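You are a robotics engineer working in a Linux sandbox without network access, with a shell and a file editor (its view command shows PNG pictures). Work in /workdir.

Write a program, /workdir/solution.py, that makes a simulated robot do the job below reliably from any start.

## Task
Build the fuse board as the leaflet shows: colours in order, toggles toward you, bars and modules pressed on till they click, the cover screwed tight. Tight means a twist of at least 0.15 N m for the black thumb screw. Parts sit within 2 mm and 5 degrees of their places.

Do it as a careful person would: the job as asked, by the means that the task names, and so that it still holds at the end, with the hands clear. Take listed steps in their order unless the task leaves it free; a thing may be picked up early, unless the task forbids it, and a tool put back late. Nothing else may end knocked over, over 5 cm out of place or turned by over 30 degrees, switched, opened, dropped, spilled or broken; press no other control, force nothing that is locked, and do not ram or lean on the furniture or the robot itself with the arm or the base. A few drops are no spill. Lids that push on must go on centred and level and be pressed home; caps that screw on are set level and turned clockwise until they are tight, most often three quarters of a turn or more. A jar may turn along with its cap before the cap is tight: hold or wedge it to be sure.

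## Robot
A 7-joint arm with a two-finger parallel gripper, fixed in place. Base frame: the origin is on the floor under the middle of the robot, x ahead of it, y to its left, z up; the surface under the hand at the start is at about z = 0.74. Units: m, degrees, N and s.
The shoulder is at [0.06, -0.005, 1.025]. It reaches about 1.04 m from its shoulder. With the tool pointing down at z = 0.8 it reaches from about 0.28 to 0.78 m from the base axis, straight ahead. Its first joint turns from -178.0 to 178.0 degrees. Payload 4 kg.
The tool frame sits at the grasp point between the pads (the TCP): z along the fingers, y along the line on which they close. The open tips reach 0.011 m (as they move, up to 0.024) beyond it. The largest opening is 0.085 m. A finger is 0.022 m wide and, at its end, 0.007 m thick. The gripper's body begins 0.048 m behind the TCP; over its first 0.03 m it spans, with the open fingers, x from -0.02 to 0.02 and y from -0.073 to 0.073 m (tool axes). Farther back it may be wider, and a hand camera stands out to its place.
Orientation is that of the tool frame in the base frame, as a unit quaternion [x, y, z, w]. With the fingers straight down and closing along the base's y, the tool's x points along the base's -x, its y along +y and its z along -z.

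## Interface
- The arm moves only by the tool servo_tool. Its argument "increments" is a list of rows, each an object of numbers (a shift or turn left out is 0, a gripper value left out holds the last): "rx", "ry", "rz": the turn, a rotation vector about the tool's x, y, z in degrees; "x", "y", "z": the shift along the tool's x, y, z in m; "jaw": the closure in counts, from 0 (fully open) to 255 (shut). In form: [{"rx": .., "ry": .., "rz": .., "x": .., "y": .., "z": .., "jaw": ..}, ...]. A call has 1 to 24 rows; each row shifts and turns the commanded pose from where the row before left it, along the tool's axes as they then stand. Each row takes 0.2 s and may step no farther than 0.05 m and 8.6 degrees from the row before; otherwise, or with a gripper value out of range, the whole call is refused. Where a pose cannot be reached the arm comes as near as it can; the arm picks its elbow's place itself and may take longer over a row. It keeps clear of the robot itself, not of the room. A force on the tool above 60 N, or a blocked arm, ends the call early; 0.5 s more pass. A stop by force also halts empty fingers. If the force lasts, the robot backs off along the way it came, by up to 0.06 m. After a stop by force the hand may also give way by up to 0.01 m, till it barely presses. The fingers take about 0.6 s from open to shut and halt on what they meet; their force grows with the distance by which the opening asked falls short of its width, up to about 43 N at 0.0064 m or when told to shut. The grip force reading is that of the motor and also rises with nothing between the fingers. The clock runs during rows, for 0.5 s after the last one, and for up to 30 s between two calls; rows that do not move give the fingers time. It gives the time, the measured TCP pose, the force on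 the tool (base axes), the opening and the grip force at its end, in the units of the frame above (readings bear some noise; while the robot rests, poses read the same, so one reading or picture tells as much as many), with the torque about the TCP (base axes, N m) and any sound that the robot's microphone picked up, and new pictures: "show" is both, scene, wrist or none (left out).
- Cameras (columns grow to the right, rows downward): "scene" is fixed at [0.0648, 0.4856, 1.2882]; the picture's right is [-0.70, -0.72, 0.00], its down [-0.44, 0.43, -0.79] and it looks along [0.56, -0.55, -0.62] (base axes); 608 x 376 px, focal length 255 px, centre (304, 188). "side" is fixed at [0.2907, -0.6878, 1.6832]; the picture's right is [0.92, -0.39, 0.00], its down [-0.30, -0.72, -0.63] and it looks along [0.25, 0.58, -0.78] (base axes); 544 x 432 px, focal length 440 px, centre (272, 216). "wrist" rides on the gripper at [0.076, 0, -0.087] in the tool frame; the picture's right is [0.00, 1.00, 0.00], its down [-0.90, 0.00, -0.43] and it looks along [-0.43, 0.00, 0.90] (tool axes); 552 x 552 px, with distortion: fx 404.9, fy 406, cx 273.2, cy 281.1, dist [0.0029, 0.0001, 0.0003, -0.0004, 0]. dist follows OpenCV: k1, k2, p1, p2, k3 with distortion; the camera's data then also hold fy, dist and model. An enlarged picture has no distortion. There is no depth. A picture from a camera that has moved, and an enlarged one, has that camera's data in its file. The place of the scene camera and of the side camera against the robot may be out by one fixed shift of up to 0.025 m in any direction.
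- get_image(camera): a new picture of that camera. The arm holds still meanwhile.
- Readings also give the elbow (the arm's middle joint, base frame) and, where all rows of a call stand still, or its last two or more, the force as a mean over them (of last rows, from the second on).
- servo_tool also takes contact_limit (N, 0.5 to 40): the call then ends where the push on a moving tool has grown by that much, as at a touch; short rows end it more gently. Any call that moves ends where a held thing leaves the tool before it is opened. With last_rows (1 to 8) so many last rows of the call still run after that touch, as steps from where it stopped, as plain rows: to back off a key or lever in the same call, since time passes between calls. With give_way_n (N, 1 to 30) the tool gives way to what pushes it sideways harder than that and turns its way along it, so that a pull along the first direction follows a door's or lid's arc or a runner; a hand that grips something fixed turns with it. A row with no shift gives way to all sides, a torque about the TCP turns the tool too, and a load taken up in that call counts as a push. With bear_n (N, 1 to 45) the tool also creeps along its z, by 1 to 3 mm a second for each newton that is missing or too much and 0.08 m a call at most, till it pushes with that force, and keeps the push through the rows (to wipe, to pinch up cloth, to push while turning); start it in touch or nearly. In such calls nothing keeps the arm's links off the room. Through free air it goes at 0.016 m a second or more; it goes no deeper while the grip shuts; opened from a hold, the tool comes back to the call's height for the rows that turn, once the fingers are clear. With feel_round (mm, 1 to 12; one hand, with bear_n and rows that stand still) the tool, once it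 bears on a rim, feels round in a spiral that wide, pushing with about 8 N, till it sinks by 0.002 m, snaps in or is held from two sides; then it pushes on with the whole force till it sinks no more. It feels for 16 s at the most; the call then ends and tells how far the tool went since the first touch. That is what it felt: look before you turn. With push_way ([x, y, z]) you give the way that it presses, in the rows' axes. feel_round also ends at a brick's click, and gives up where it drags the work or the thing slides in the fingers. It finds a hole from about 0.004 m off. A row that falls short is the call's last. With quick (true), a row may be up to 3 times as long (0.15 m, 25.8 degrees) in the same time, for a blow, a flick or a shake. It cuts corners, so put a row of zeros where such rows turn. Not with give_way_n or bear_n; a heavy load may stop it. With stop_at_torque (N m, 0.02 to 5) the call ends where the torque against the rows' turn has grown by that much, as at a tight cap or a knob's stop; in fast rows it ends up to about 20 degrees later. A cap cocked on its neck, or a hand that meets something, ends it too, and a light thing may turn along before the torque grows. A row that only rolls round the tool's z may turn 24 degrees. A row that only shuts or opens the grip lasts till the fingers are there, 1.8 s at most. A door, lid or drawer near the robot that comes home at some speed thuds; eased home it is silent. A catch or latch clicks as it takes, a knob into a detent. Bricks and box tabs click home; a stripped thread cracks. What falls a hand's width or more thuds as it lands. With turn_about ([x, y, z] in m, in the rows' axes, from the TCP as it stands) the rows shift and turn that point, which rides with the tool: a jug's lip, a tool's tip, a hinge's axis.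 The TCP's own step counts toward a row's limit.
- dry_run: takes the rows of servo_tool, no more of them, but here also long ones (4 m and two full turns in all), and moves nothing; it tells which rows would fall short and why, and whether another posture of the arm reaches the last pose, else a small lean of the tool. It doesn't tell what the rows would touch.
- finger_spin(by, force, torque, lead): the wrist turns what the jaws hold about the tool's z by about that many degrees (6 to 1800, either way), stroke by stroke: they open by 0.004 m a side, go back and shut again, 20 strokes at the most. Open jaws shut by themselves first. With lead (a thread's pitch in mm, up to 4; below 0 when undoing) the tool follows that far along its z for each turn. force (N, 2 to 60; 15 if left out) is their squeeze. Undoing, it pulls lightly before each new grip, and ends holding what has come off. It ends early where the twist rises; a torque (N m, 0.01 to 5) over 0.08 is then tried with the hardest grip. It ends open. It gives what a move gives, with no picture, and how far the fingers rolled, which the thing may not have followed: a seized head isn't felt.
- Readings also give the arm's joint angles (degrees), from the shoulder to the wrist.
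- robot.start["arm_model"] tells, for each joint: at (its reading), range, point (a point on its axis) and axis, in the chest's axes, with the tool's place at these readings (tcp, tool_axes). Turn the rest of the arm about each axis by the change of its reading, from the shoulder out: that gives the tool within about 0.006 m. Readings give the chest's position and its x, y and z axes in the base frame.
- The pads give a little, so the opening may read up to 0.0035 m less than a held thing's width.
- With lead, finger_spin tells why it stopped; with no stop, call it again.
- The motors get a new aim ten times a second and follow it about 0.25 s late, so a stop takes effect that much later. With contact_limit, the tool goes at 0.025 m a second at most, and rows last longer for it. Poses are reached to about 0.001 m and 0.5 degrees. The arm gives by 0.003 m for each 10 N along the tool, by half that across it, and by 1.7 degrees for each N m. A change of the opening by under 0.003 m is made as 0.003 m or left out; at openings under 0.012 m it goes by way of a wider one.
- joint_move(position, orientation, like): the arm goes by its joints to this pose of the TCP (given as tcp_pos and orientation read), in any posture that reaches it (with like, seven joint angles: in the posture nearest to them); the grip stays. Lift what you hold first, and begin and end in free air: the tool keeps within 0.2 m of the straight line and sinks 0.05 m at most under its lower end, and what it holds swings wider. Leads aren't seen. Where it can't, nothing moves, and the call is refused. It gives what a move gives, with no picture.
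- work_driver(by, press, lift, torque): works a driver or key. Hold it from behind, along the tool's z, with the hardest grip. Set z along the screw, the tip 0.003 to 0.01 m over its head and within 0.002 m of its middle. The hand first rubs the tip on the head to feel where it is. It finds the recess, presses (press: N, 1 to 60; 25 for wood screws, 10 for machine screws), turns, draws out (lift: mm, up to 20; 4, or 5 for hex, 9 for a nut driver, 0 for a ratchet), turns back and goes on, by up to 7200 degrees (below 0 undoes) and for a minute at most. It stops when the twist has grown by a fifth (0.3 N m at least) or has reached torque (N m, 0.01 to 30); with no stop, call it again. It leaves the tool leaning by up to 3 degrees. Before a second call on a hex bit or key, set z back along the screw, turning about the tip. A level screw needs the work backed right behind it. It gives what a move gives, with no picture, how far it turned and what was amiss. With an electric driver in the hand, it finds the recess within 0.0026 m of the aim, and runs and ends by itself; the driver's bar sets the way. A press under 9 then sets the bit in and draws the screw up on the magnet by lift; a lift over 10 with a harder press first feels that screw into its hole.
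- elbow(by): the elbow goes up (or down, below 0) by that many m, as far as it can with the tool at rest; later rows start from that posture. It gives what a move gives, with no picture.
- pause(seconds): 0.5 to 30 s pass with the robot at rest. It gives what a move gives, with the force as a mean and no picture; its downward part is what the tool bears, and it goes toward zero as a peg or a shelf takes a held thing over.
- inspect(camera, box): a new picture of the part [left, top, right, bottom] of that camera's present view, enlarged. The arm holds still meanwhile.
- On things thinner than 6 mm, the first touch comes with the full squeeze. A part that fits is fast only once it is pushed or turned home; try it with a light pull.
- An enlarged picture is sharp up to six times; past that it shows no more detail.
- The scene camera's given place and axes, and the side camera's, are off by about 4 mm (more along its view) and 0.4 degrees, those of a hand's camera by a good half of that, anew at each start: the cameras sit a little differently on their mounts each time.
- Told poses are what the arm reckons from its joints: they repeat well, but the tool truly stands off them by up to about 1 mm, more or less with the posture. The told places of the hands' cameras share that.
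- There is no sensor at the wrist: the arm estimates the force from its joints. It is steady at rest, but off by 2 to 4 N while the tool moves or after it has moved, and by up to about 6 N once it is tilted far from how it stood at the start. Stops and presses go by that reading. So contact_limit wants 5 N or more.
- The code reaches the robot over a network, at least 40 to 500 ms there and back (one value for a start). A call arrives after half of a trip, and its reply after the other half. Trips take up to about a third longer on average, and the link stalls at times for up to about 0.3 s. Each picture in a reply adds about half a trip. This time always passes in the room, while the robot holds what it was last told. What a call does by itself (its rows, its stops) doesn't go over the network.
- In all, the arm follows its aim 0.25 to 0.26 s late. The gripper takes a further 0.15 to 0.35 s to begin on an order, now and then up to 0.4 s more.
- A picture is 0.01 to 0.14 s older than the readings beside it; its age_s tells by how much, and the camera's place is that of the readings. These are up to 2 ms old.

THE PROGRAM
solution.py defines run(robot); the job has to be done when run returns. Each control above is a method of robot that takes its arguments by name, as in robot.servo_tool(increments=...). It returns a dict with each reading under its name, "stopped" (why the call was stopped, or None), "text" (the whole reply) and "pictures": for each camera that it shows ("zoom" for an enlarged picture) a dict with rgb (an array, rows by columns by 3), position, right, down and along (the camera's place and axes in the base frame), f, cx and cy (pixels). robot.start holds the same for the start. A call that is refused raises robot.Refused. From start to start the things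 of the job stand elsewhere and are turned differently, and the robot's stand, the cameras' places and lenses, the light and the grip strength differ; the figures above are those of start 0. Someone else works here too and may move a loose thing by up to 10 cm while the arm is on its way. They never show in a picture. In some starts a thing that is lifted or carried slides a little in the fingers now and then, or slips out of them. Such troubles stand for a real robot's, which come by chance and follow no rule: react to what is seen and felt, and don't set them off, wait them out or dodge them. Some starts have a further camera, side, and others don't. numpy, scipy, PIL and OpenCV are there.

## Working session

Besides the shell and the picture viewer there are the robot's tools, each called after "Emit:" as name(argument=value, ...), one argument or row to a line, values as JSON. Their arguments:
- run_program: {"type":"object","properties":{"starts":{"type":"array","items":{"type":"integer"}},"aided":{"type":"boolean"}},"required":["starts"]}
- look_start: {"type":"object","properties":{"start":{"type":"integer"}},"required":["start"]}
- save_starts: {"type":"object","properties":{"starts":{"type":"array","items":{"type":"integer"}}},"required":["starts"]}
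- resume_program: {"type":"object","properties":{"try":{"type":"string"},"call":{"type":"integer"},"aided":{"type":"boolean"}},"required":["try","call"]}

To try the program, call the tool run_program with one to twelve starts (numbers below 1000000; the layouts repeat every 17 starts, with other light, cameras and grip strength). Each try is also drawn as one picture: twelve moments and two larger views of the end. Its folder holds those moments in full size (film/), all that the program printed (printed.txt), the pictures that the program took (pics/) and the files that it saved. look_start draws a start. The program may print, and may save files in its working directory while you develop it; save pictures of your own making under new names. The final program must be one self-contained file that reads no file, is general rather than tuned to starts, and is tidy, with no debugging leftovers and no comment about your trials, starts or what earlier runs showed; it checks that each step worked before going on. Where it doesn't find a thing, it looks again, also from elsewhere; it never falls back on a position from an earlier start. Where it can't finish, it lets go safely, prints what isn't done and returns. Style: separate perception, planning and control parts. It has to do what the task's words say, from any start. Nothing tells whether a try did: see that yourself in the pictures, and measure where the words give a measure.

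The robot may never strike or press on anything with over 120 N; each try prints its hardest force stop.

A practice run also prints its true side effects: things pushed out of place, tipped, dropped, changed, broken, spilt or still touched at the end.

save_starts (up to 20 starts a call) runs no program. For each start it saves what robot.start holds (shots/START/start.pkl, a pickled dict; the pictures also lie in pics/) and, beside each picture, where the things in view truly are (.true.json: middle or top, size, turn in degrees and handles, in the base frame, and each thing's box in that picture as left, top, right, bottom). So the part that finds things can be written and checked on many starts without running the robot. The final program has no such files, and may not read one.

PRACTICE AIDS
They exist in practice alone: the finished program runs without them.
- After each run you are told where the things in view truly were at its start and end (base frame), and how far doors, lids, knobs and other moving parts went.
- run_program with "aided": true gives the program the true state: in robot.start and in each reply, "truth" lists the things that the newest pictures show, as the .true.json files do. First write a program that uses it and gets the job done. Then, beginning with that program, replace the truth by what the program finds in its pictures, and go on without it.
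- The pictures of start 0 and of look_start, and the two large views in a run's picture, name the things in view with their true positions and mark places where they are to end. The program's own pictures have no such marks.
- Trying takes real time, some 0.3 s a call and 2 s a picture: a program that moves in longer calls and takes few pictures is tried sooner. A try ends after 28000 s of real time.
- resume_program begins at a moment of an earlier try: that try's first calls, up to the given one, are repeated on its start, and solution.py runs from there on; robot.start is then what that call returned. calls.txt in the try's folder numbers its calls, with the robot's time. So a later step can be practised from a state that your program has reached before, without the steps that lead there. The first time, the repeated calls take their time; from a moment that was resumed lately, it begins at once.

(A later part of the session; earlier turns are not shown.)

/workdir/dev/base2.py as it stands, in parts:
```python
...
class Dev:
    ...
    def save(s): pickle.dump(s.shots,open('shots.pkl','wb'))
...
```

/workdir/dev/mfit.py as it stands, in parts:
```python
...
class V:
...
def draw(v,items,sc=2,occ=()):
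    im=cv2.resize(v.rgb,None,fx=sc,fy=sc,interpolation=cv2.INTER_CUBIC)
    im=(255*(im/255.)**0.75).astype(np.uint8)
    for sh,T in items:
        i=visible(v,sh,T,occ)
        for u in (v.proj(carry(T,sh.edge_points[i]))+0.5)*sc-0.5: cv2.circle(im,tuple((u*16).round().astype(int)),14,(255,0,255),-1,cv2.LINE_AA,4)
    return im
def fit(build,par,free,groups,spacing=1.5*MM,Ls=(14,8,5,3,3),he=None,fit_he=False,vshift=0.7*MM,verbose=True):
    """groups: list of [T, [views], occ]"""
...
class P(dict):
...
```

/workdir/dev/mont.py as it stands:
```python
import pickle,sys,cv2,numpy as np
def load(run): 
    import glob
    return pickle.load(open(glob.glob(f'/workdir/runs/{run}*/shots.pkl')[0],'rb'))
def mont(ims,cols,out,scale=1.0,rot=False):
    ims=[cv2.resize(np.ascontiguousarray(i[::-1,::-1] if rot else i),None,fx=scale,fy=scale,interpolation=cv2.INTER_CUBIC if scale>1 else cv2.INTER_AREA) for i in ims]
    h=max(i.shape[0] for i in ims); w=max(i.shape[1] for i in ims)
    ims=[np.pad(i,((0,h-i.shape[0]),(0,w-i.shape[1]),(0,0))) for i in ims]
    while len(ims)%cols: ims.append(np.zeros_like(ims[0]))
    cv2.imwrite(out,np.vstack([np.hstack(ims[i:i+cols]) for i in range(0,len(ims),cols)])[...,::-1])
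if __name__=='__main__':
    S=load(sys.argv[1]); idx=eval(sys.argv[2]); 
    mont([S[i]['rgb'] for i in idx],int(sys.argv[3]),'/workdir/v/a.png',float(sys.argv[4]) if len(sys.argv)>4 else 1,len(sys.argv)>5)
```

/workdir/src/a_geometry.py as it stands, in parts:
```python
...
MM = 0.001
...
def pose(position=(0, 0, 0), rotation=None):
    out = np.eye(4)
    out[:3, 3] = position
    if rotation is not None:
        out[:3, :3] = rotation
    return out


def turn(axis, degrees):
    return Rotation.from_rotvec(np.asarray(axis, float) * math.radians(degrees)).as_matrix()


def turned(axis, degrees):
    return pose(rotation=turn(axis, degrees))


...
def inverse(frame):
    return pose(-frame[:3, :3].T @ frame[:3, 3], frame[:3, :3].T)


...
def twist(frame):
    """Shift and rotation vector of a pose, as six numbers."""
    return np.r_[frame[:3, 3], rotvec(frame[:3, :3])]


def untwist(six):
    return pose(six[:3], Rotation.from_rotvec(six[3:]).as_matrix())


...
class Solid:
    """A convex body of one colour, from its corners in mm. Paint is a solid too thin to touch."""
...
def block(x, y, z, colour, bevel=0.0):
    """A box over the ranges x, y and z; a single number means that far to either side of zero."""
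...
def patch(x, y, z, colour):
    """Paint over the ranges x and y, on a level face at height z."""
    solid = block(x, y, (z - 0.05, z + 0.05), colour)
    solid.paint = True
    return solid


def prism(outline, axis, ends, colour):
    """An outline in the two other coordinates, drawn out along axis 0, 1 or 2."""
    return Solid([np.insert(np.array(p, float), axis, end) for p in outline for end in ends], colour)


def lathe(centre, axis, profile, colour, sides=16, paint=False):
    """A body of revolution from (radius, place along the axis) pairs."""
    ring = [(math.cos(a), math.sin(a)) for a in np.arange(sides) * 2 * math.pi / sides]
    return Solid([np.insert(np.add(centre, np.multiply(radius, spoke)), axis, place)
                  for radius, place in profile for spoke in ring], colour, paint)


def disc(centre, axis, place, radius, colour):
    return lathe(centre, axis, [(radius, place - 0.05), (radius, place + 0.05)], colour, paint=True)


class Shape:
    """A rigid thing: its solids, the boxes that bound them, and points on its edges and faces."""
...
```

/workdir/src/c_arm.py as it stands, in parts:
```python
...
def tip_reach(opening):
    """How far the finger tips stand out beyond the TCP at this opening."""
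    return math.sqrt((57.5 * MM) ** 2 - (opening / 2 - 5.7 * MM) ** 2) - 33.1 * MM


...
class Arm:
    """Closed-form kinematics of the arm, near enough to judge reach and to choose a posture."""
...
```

```bash
cd /workdir; head -5 runs/008_start*/printed.txt | cut -c1-200 | grep -v jm
cd dev; sed -i "s/def load(run): /def load(run,st=''):/; s#{run}\*/shots#{run}*{st}/shots#" mont.py; python3 -c "
from mont import *
for s in ('start0','start4','start15'): print([(i,p['name']) for i,p in enumerate(load('008',s))])"
cat > m_case.py <<'EOF'
from mfit import *
par=dict(bx=146,by=96,bz=20,fz=23.5,ox=137.5,oy=84,oy2=87,iy2=84,ix=134.5,iy=81,wz=54.5,nz=32.5,nw=11.1,n1=30.3,n2=90.5,bc=56.9,bl=44.4,bw=7,byy=51.3,bz2=33,hx=32.5,hr=3.2,ry=-21,rw=17.5,ri=12.7,rz=31,s0=110,s1=116,sw=22.4,sz=46,px=122,pr=5.7,pz=88,pi=4,ph=2.6,lx=56.9,ly=35,lw=5.5,pitch=18.3,t0=-63.5,t1=-76.5,bo=0)
def build(p):
    p=P(p); S=[block(p.bx,(p.bo-p.by,p.bo+p.by),(0,p.bz),'wood',1.0),block(p.ox,(-p.oy,p.oy2),(p.bz,p.fz),'white'),block(p.ox,(-p.oy,-p.iy),(p.fz,p.wz),'white'),block(p.ix,(p.iy2,p.oy2),(p.fz,p.nz),'white')]
    xs=[-p.ix,-p.n2-p.nw,-p.n2+p.nw,-p.n1-p.nw,-p.n1+p.nw,p.n1-p.nw,p.n1+p.nw,p.n2-p.nw,p.n2+p.nw,p.ix]
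    for k in range(5): S.append(block(xs[2*k:2*k+2],(p.iy2,p.oy2),(p.nz,p.wz),'white'))
    for s in (-1,1):
        S+=[block((s*p.ix,s*p.ox),(-p.iy,p.oy2),(p.fz,p.wz),'white'),block((s*p.bc-p.bl,s*p.bc+p.bl),(p.byy-p.bw,p.byy+p.bw),(p.fz,p.bz2),'white')]
        S+=[disc((s*p.bc+k*p.hx,p.byy),2,p.bz2,p.hr,'black') for k in (-1,1)]
        S+=[block(p.s0,(p.ry+s*p.ri,p.ry+s*p.rw),(p.rz-1,p.rz),'white'),prism([(s*p.s0,p.fz),(s*p.s1,p.fz),(s*p.s1,p.sz-2),(s*(p.s1-2),p.sz),(s*(p.s0+2),p.sz),(s*p.s0,p.sz-2)],1,(p.ry-p.sw,p.ry+p.sw),'black')]
        S+=[lathe((s*p.px,p.ry),2,[(p.pr,p.fz),(p.pr,p.pz)],'white',24),disc((s*p.px,p.ry),2,p.pz,p.pi,'wood'),disc((s*p.px,p.ry),2,p.pz+.05,p.ph,'black')]
        S.append(patch((s*p.lx-p.lw,s*p.lx+p.lw),(p.ly-p.lw,p.ly+p.lw),p.fz,'blue'))
    for k in (-6,-4,-2,-1,0,1,2,3,4,5,6): S.append(patch((k*p.pitch-.35,k*p.pitch+.35),(p.t1,p.t0),p.fz,'black'))
    return S
if __name__=='__main__':
    S=load('008','start0'); vs=[V(p) for p in S if p['name'].startswith('case')]
    g=[[pose((0.655,-0.07,0.74),turn(Z,-90)),vs]]
    he=np.array([0.0036,0,0,0,0,0])
    par,he=fit(build,par,[],g,2.5*MM,he=he,fit_he=True,vshift=0.4*MM,Ls=(14,10,8,5))
    S=load('004'); vs+=[V(S[i]) for i in (14,15,16,17,18,19,21,22,23,24,25,26)]
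    par,he=fit(build,par,list(par),g,2.5*MM,he=he,fit_he=True,vshift=0.4*MM,Ls=(8,8,5,3,3))
    np.save('he0.npy',he)
    sh=Shape(build(par),2.5*MM)
    mont([draw(vs[k],[(sh,g[0][0])],1) for k in (1,2,4,7,8,12)],3,'/workdir/v/a.png',1)
EOF
time python3 m_case.py
```

```text
==> runs/008_start0/printed.txt <==
[[-6.000e-04 -9.031e-01 -4.293e-01  7.490e-02]
 [ 1.000e+00 -5.000e-04 -2.000e-04 -3.000e-04]
 [ 0.000e+00 -4.293e-01  9.031e-01 -8.720e-02]
 [ 0.000e+00  0.000e+00  0.000e+00  1.000e+00]] 404.9 273.2 281.1 [ 0.0029  0.0001  0.0003 -0.0004  0.    ]

==> runs/008_start15/printed.txt <==
[[ 8.000e-04 -9.022e-01 -4.312e-01  7.640e-02]
 [ 1.000e+00  2.000e-04  1.600e-03  0.000e+00]
 [-1.300e-03 -4.312e-01  9.022e-01 -8.680e-02]
 [ 0.000e+00  0.000e+00  0.000e+00  1.000e+00]] 404.9 273.2 281.1 [ 0.0029  0.0001  0.0003 -0.0004  0.    ]

==> runs/008_start4/printed.txt <==
[[-1.600e-03 -9.024e-01 -4.308e-01  7.600e-02]
 [ 1.000e+00 -1.200e-03 -1.000e-03 -9.000e-04]
 [ 3.000e-04 -4.308e-01  9.024e-01 -8.680e-02]
 [ 0.000e+00  0.000e+00  0.000e+00  1.000e+00]] 404.9 273.2 281.1 [ 0.0029  0.0001  0.0003 -0.0004  0.    ]
[(0, 'fing'), (1, 'fing'), (2, 'fing'), (3, 'fing'), (4, 'case'), (5, 'case'), (6, 'case'), (7, 'case'), (8, 'case'), (9, 'case'), (10, 'case'), (11, 'case2'), (12, 'case2'), (13, 'case2'), (14, 'case2'), (15, 'case2'), (16, 'case2'), (17, 'cover'), (18, 'cover'), (19, 'cover'), (20, 'cover'), (21, 'coverh'), (22, 'coverh'), (23, 'coverh'), (24, 'tray1'), (25, 'tray1'), (26, 'tray1'), (27, 'tray2'), (28, 'tray2'), (29, 'tray2'), (30, 'purple'), (31, 'purple'), (32, 'purple')]
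[(0, 'fing'), (1, 'fing'), (2, 'fing'), (3, 'fing'), (4, 'iso'), (5, 'iso'), (6, 'iso'), (7, 'iso'), (8, 'blank'), (9, 'blank'), (10, 'blank'), (11, 'purple'), (12, 'purple'), (13, 'purple'), (14, 'purple'), (15, 'teal'), (16, 'teal'), (17, 'teal')]
[(0, 'fing'), (1, 'fing'), (2, 'fing'), (3, 'fing'), (4, 'entry'), (5, 'entry'), (6, 'entry'), (7, 'entry'), (8, 'entry'), (9, 'entry'), (10, 'entry'), (11, 'entry'), (12, 'entry'), (13, 'entry'), (14, 'entry')]
med res 0.36 n 27099 he [ 2.51 -1.78 -0.27] [ 0.12 -0.01  0.03] vs [0.27 0.59 0.87]
{}
 pose [654.14 -71.02 738.69] [-90.01  -0.01  -0.25]
med res 0.15 n 33530 he [ 2.22 -2.47  3.03] [-0.01  0.03  0.05] vs [0.26 0.26 0.19]
{'bx': 145.16, 'by': 93.61, 'bz': 20.79, 'fz': 23.82, 'ox': 137.05, 'oy': 82.51, 'oy2': 85.54, 'iy2': 82.44, 'ix': 134.05, 'iy': 79.52, 'wz': 54.18, 'nz': 32.47, 'nw': 10.99, 'n1': 30.01, 'n2': 90.04, 'bc': 55.98, 'bl': 43.87, 'bw': 6.92, 'byy': 50.37, 'bz2': 33.29, 'hx': 32.02, 'hr': 3.07, 'ry': -20.5, 'rw': 17.29, 'ri': 12.71, 'rz': 30.98, 's0': 108.37, 's1': 114.03, 'sw': 22.03, 'sz': 45.67, 'px': 123.03, 'pr': 6.47, 'pz': 88.19, 'pi': 4.15, 'ph': 2.76, 'lx': 56.02, 'ly': 34.46, 'lw': 5.49, 'pitch': 18.0, 't0': -62.53, 't1': -75.51, 'bo': -0.94}
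 pose [653.92 -71.06 739.23] [-89.98   0.01   0.  ]
real	0m12.081s
user	0m19.193s
sys	0m0.583s
```

View /workdir/v/a.png

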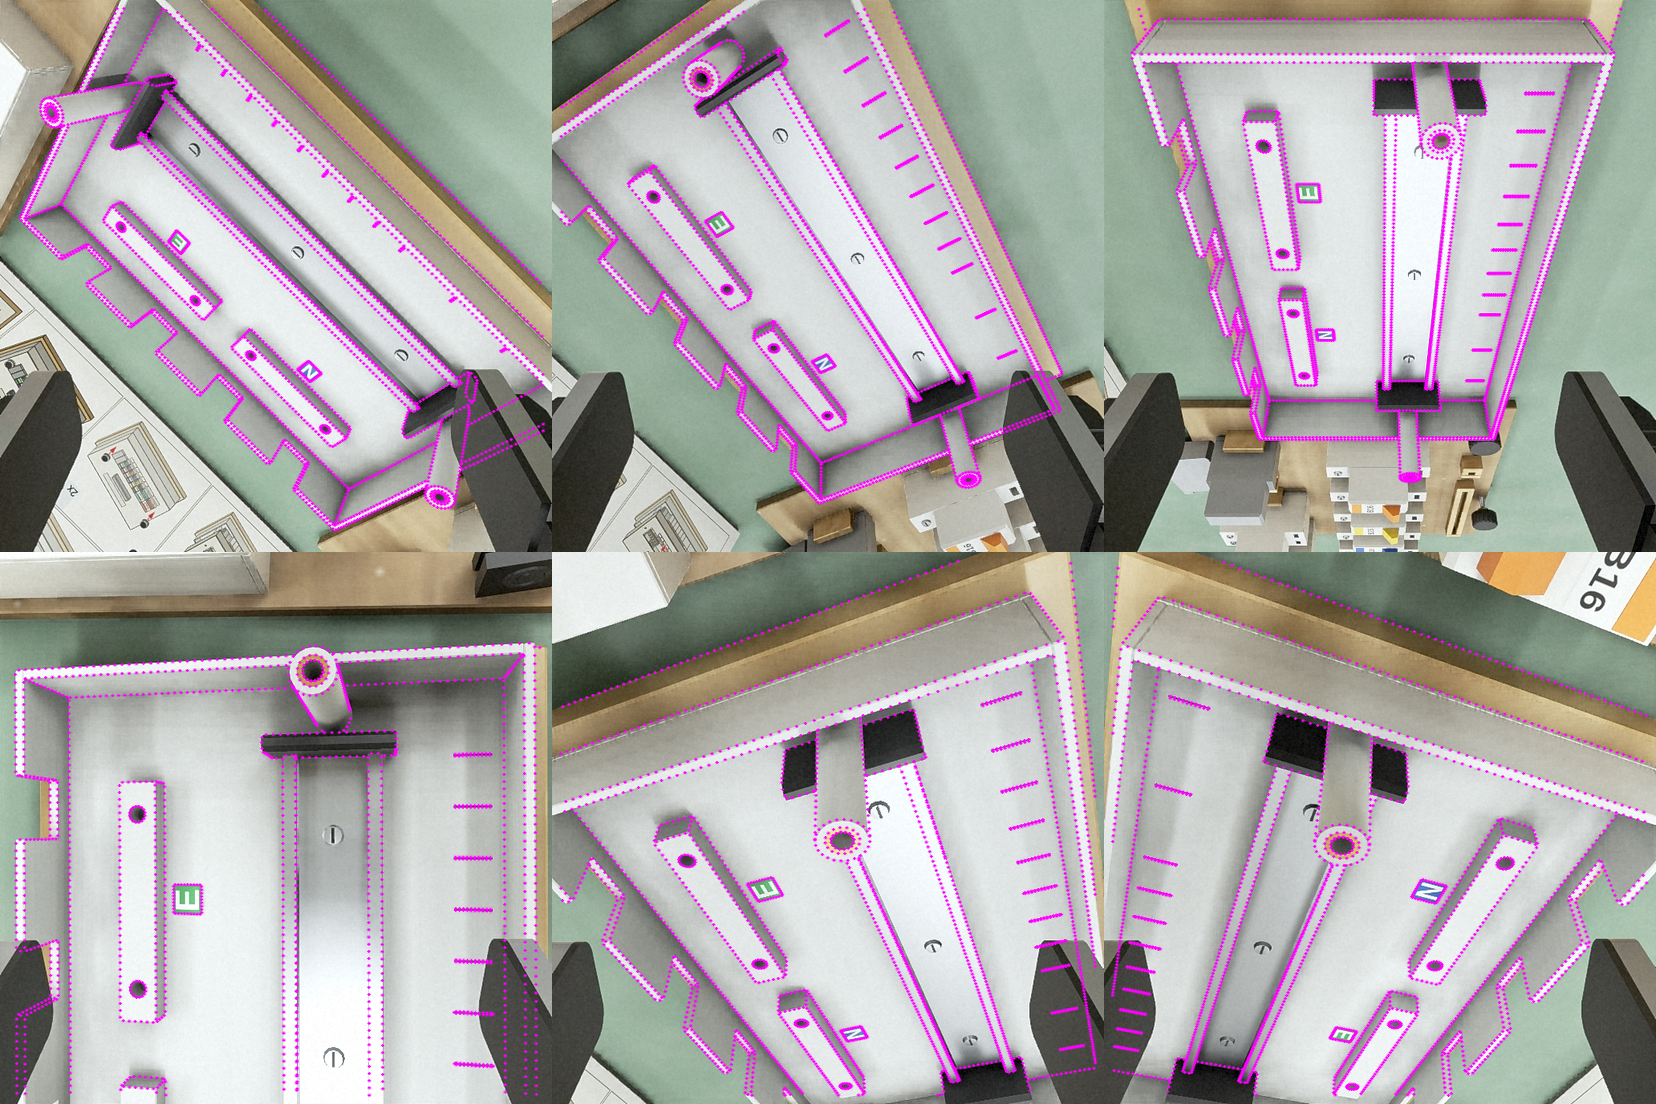

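```bash
cd /workdir/dev; cat > m_fing.py <<'EOF'
from mfit import *
exec(open('/workdir/src/c_arm.py').read())
def mount(S):
    M=np.array([twist(inverse(p['tool'])@V(p).told) for p in S]); return untwist(M.mean(0))
par=dict(t=6.5,r=0.8,L=37.5,c=3.0,hw=11,fw=6.5,ft=13.4,fz=3.5,fc=3)
def pad(p):
    p=P(p)
    out=[(-p.hw,-p.L),(p.hw,-p.L),(p.hw,-p.c),(p.hw-p.c,0),(-p.hw+p.c,0),(-p.hw,-p.c)]
    return [prism(out,1,(p.r,p.t),'grey'),prism(out,1,(0,p.r),'black')]
if __name__=='__main__':
    S=load('008','start0'); M=mount(S); he=np.load('he0.npy'); print(M)
    ims=[]
    for p in S[:4]:
        v=V(p); v.frame=M@untwist(he); w=p['width']; print(w)
        sh=Shape(pad(par),1.5*MM)
        ims.append(draw(v,[(sh,turned(Z,a)@pose((0,w/2,tip_reach(w)))) for a in (0,180)],1.5))
    mont(ims,2,'/workdir/v/a.png',1)
EOF
python3 m_fing.py
```

```text
[[-0.   -0.9  -0.43  0.08]
 [ 1.   -0.   -0.   -0.  ]
 [ 0.   -0.43  0.9  -0.09]
 [ 0.    0.    0.    1.  ]]
0.0853
0.0452
0.018
0.0
```

View /workdir/v/a.png

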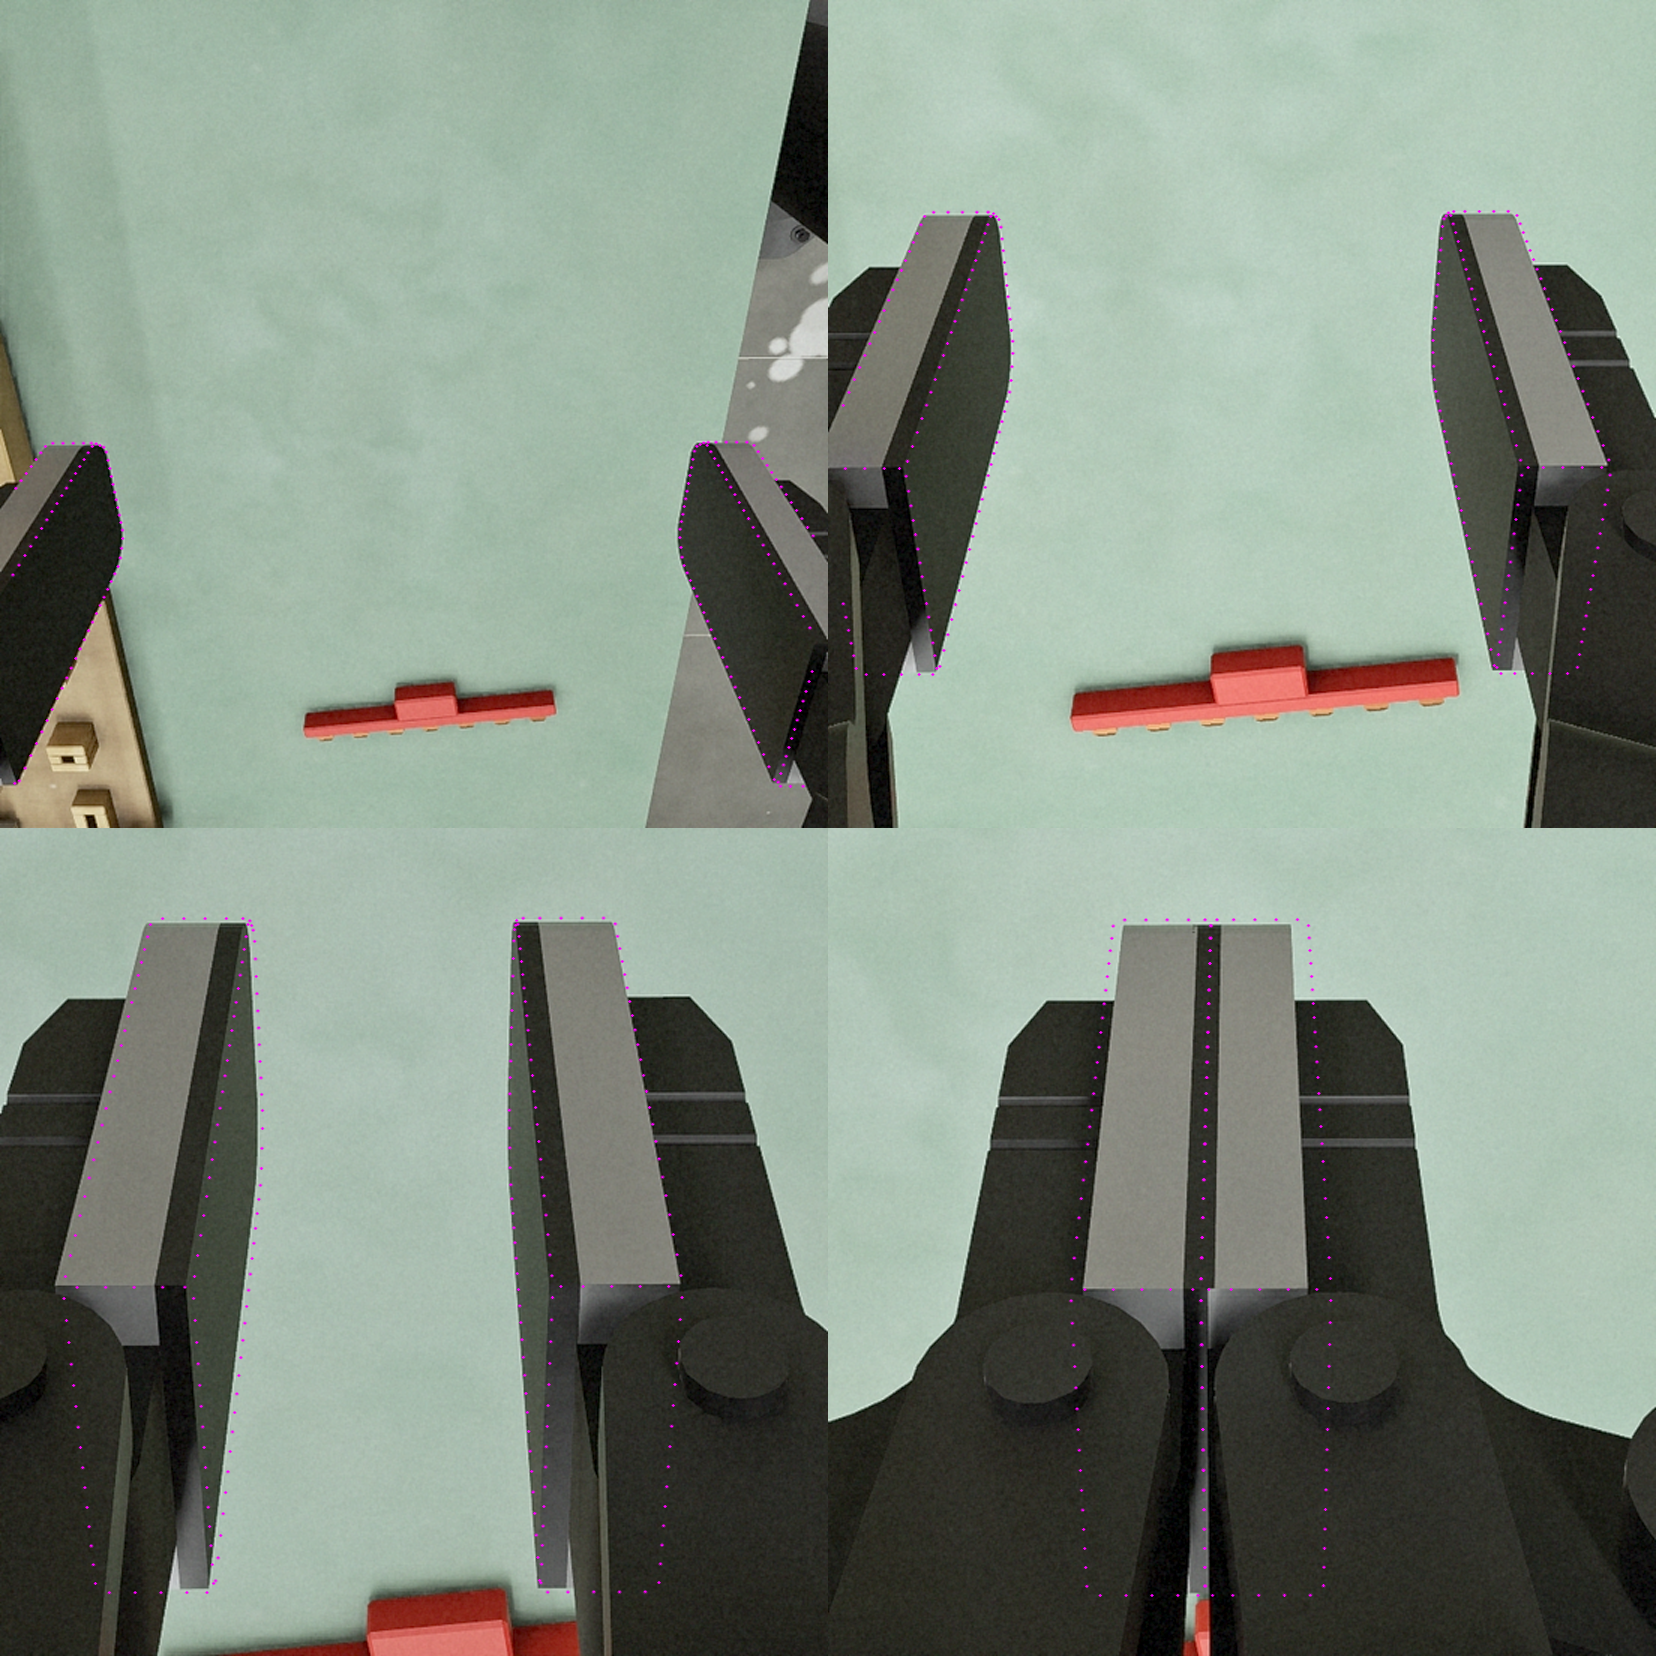

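```bash
cd /workdir/dev; cat > m_fing2.py <<'EOF'
from m_fing import *
par=dict(t=6.6,r=1.6,L=37.5,c=3.0,hw=11,f=0,z=0,x=0)
def pads(w):
    def b(p):
        p=P(p); t=tip_reach(w)/MM+p.z; y=w/2/MM
        out=[(p.x-p.hw,t-p.L),(p.x+p.hw,t-p.L),(p.x+p.hw,t-p.c),(p.x+p.hw-p.c,t),(p.x-p.hw+p.c,t),(p.x-p.hw,t-p.c)]
        return [prism(out,1,(s*(y+p.f),s*(y+p.t)),'grey') for s in (-1,1)]+[Solid([(p.x+p.hw+e,s*(y+yy),zz) for e in(-.05,.05) for yy in (p.r,p.t) for zz in (t-p.L,t-p.c)],'grey',True) for s in (-1,1)]
    return b
if __name__=='__main__':
  for st in ('start0','start4','start15'):
    S=load('008',st); M=mount(S); he=np.load('he0.npy')
    for p in S[:3]:
        v=V(p); v.told=M; w=p['width']
        g=[[np.eye(4),[v]]]
        q,h=fit(pads(w),par,['t','r','c','f'],g,1*MM,he=he if st=='start0' else None,vshift=1e-6,Ls=(30,20,12,8,5,3,3) if st!='start0' else (8,5,3,3),verbose=False)
        C=inverse(g[0][0])@v.frame; d=twist(inverse(M)@C)
        print(st,w,{k:round(float(q[k]),2) for k in ['t','r','c','f']},'he',d[:3]*1000,np.degrees(d[3:]),'padpose',twist(g[0][0])[:3]*1000)
EOF
python3 m_fing2.py
```

```text
start0 0.0853 {'t': 6.69, 'r': 1.61, 'c': 3.38, 'f': 0.07} he [ 2.74 -2.45  2.26] [ 0.08 -0.07  0.17] padpose [-0.45 -0.27  0.58]
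start0 0.0452 {'t': 6.73, 'r': 1.68, 'c': 3.42, 'f': 0.11} he [ 2.62 -2.52  2.17] [ 0.05 -0.02  0.13] padpose [-0.52 -0.26  0.66]
start0 0.018 {'t': 6.79, 'r': 1.75, 'c': 3.36, 'f': 0.16} he [ 2.63 -2.47  2.13] [ 0.09 -0.02  0.14] padpose [-0.54 -0.27  0.68]
start4 0.0852 {'t': 6.94, 'r': 1.82, 'c': 3.36, 'f': 0.33} he [0.78 0.2  3.71] [-0.06  0.05 -0.08] padpose [ 1.87 -0.91 -3.19]
start4 0.0452 {'t': 6.81, 'r': 1.69, 'c': 3.39, 'f': 0.17} he [0.73 0.38 3.81] [ 0.01  0.07 -0.11] padpose [ 1.97 -0.92 -3.28]
start4 0.0185 {'t': 6.59, 'r': 1.5, 'c': 3.33, 'f': -0.05} he [0.75 0.52 3.72] [ 0.08  0.07 -0.1 ] padpose [ 1.96 -0.93 -3.24]
start15 0.0853 {'t': 6.86, 'r': 1.73, 'c': 3.35, 'f': 0.22} he [ 0.52 -0.46  0.81] [ 0.27 -0.48  0.16] padpose [-0.46  0.49 -1.28]
start15 0.0454 {'t': 6.68, 'r': 1.59, 'c': 3.07, 'f': 0.05} he [ 0.43 -0.45  0.93] [ 0.24 -0.44  0.12] padpose [-0.37  0.49 -1.34]
start15 0.0184 {'t': 6.65, 'r': 1.57, 'c': 1.08, 'f': 0.01} he [ 0.48 -0.44  0.8 ] [ 0.26 -0.46  0.14] padpose [-0.45  0.48 -1.27]
```

```bash
cd /workdir && ls . src dev runs && wc -l src/* dev/*.py
```

```text
.:
dev
pics
runs
shots
solution.py
src
start0
v

dev:
base.py
base2.py
e1.py
he0.npy
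m_case.py
m_fing.py
m_fing2.py
mfit.py
mont.py
t2.py
tri.py

runs:
002_start0
003_start4
004_start0
005_start0
006_start0
006_start1
007_start3
008_start0
008_start15
008_start4

src:
a_geometry.py
c_arm.py
  284 src/a_geometry.py
  108 src/c_arm.py
   60 dev/base.py
   53 dev/base2.py
   28 dev/e1.py
   24 dev/m_case.py
   17 dev/m_fing.py
   17 dev/m_fing2.py
   88 dev/mfit.py
   13 dev/mont.py
   10 dev/t2.py
   40 dev/tri.py
  742 total
```

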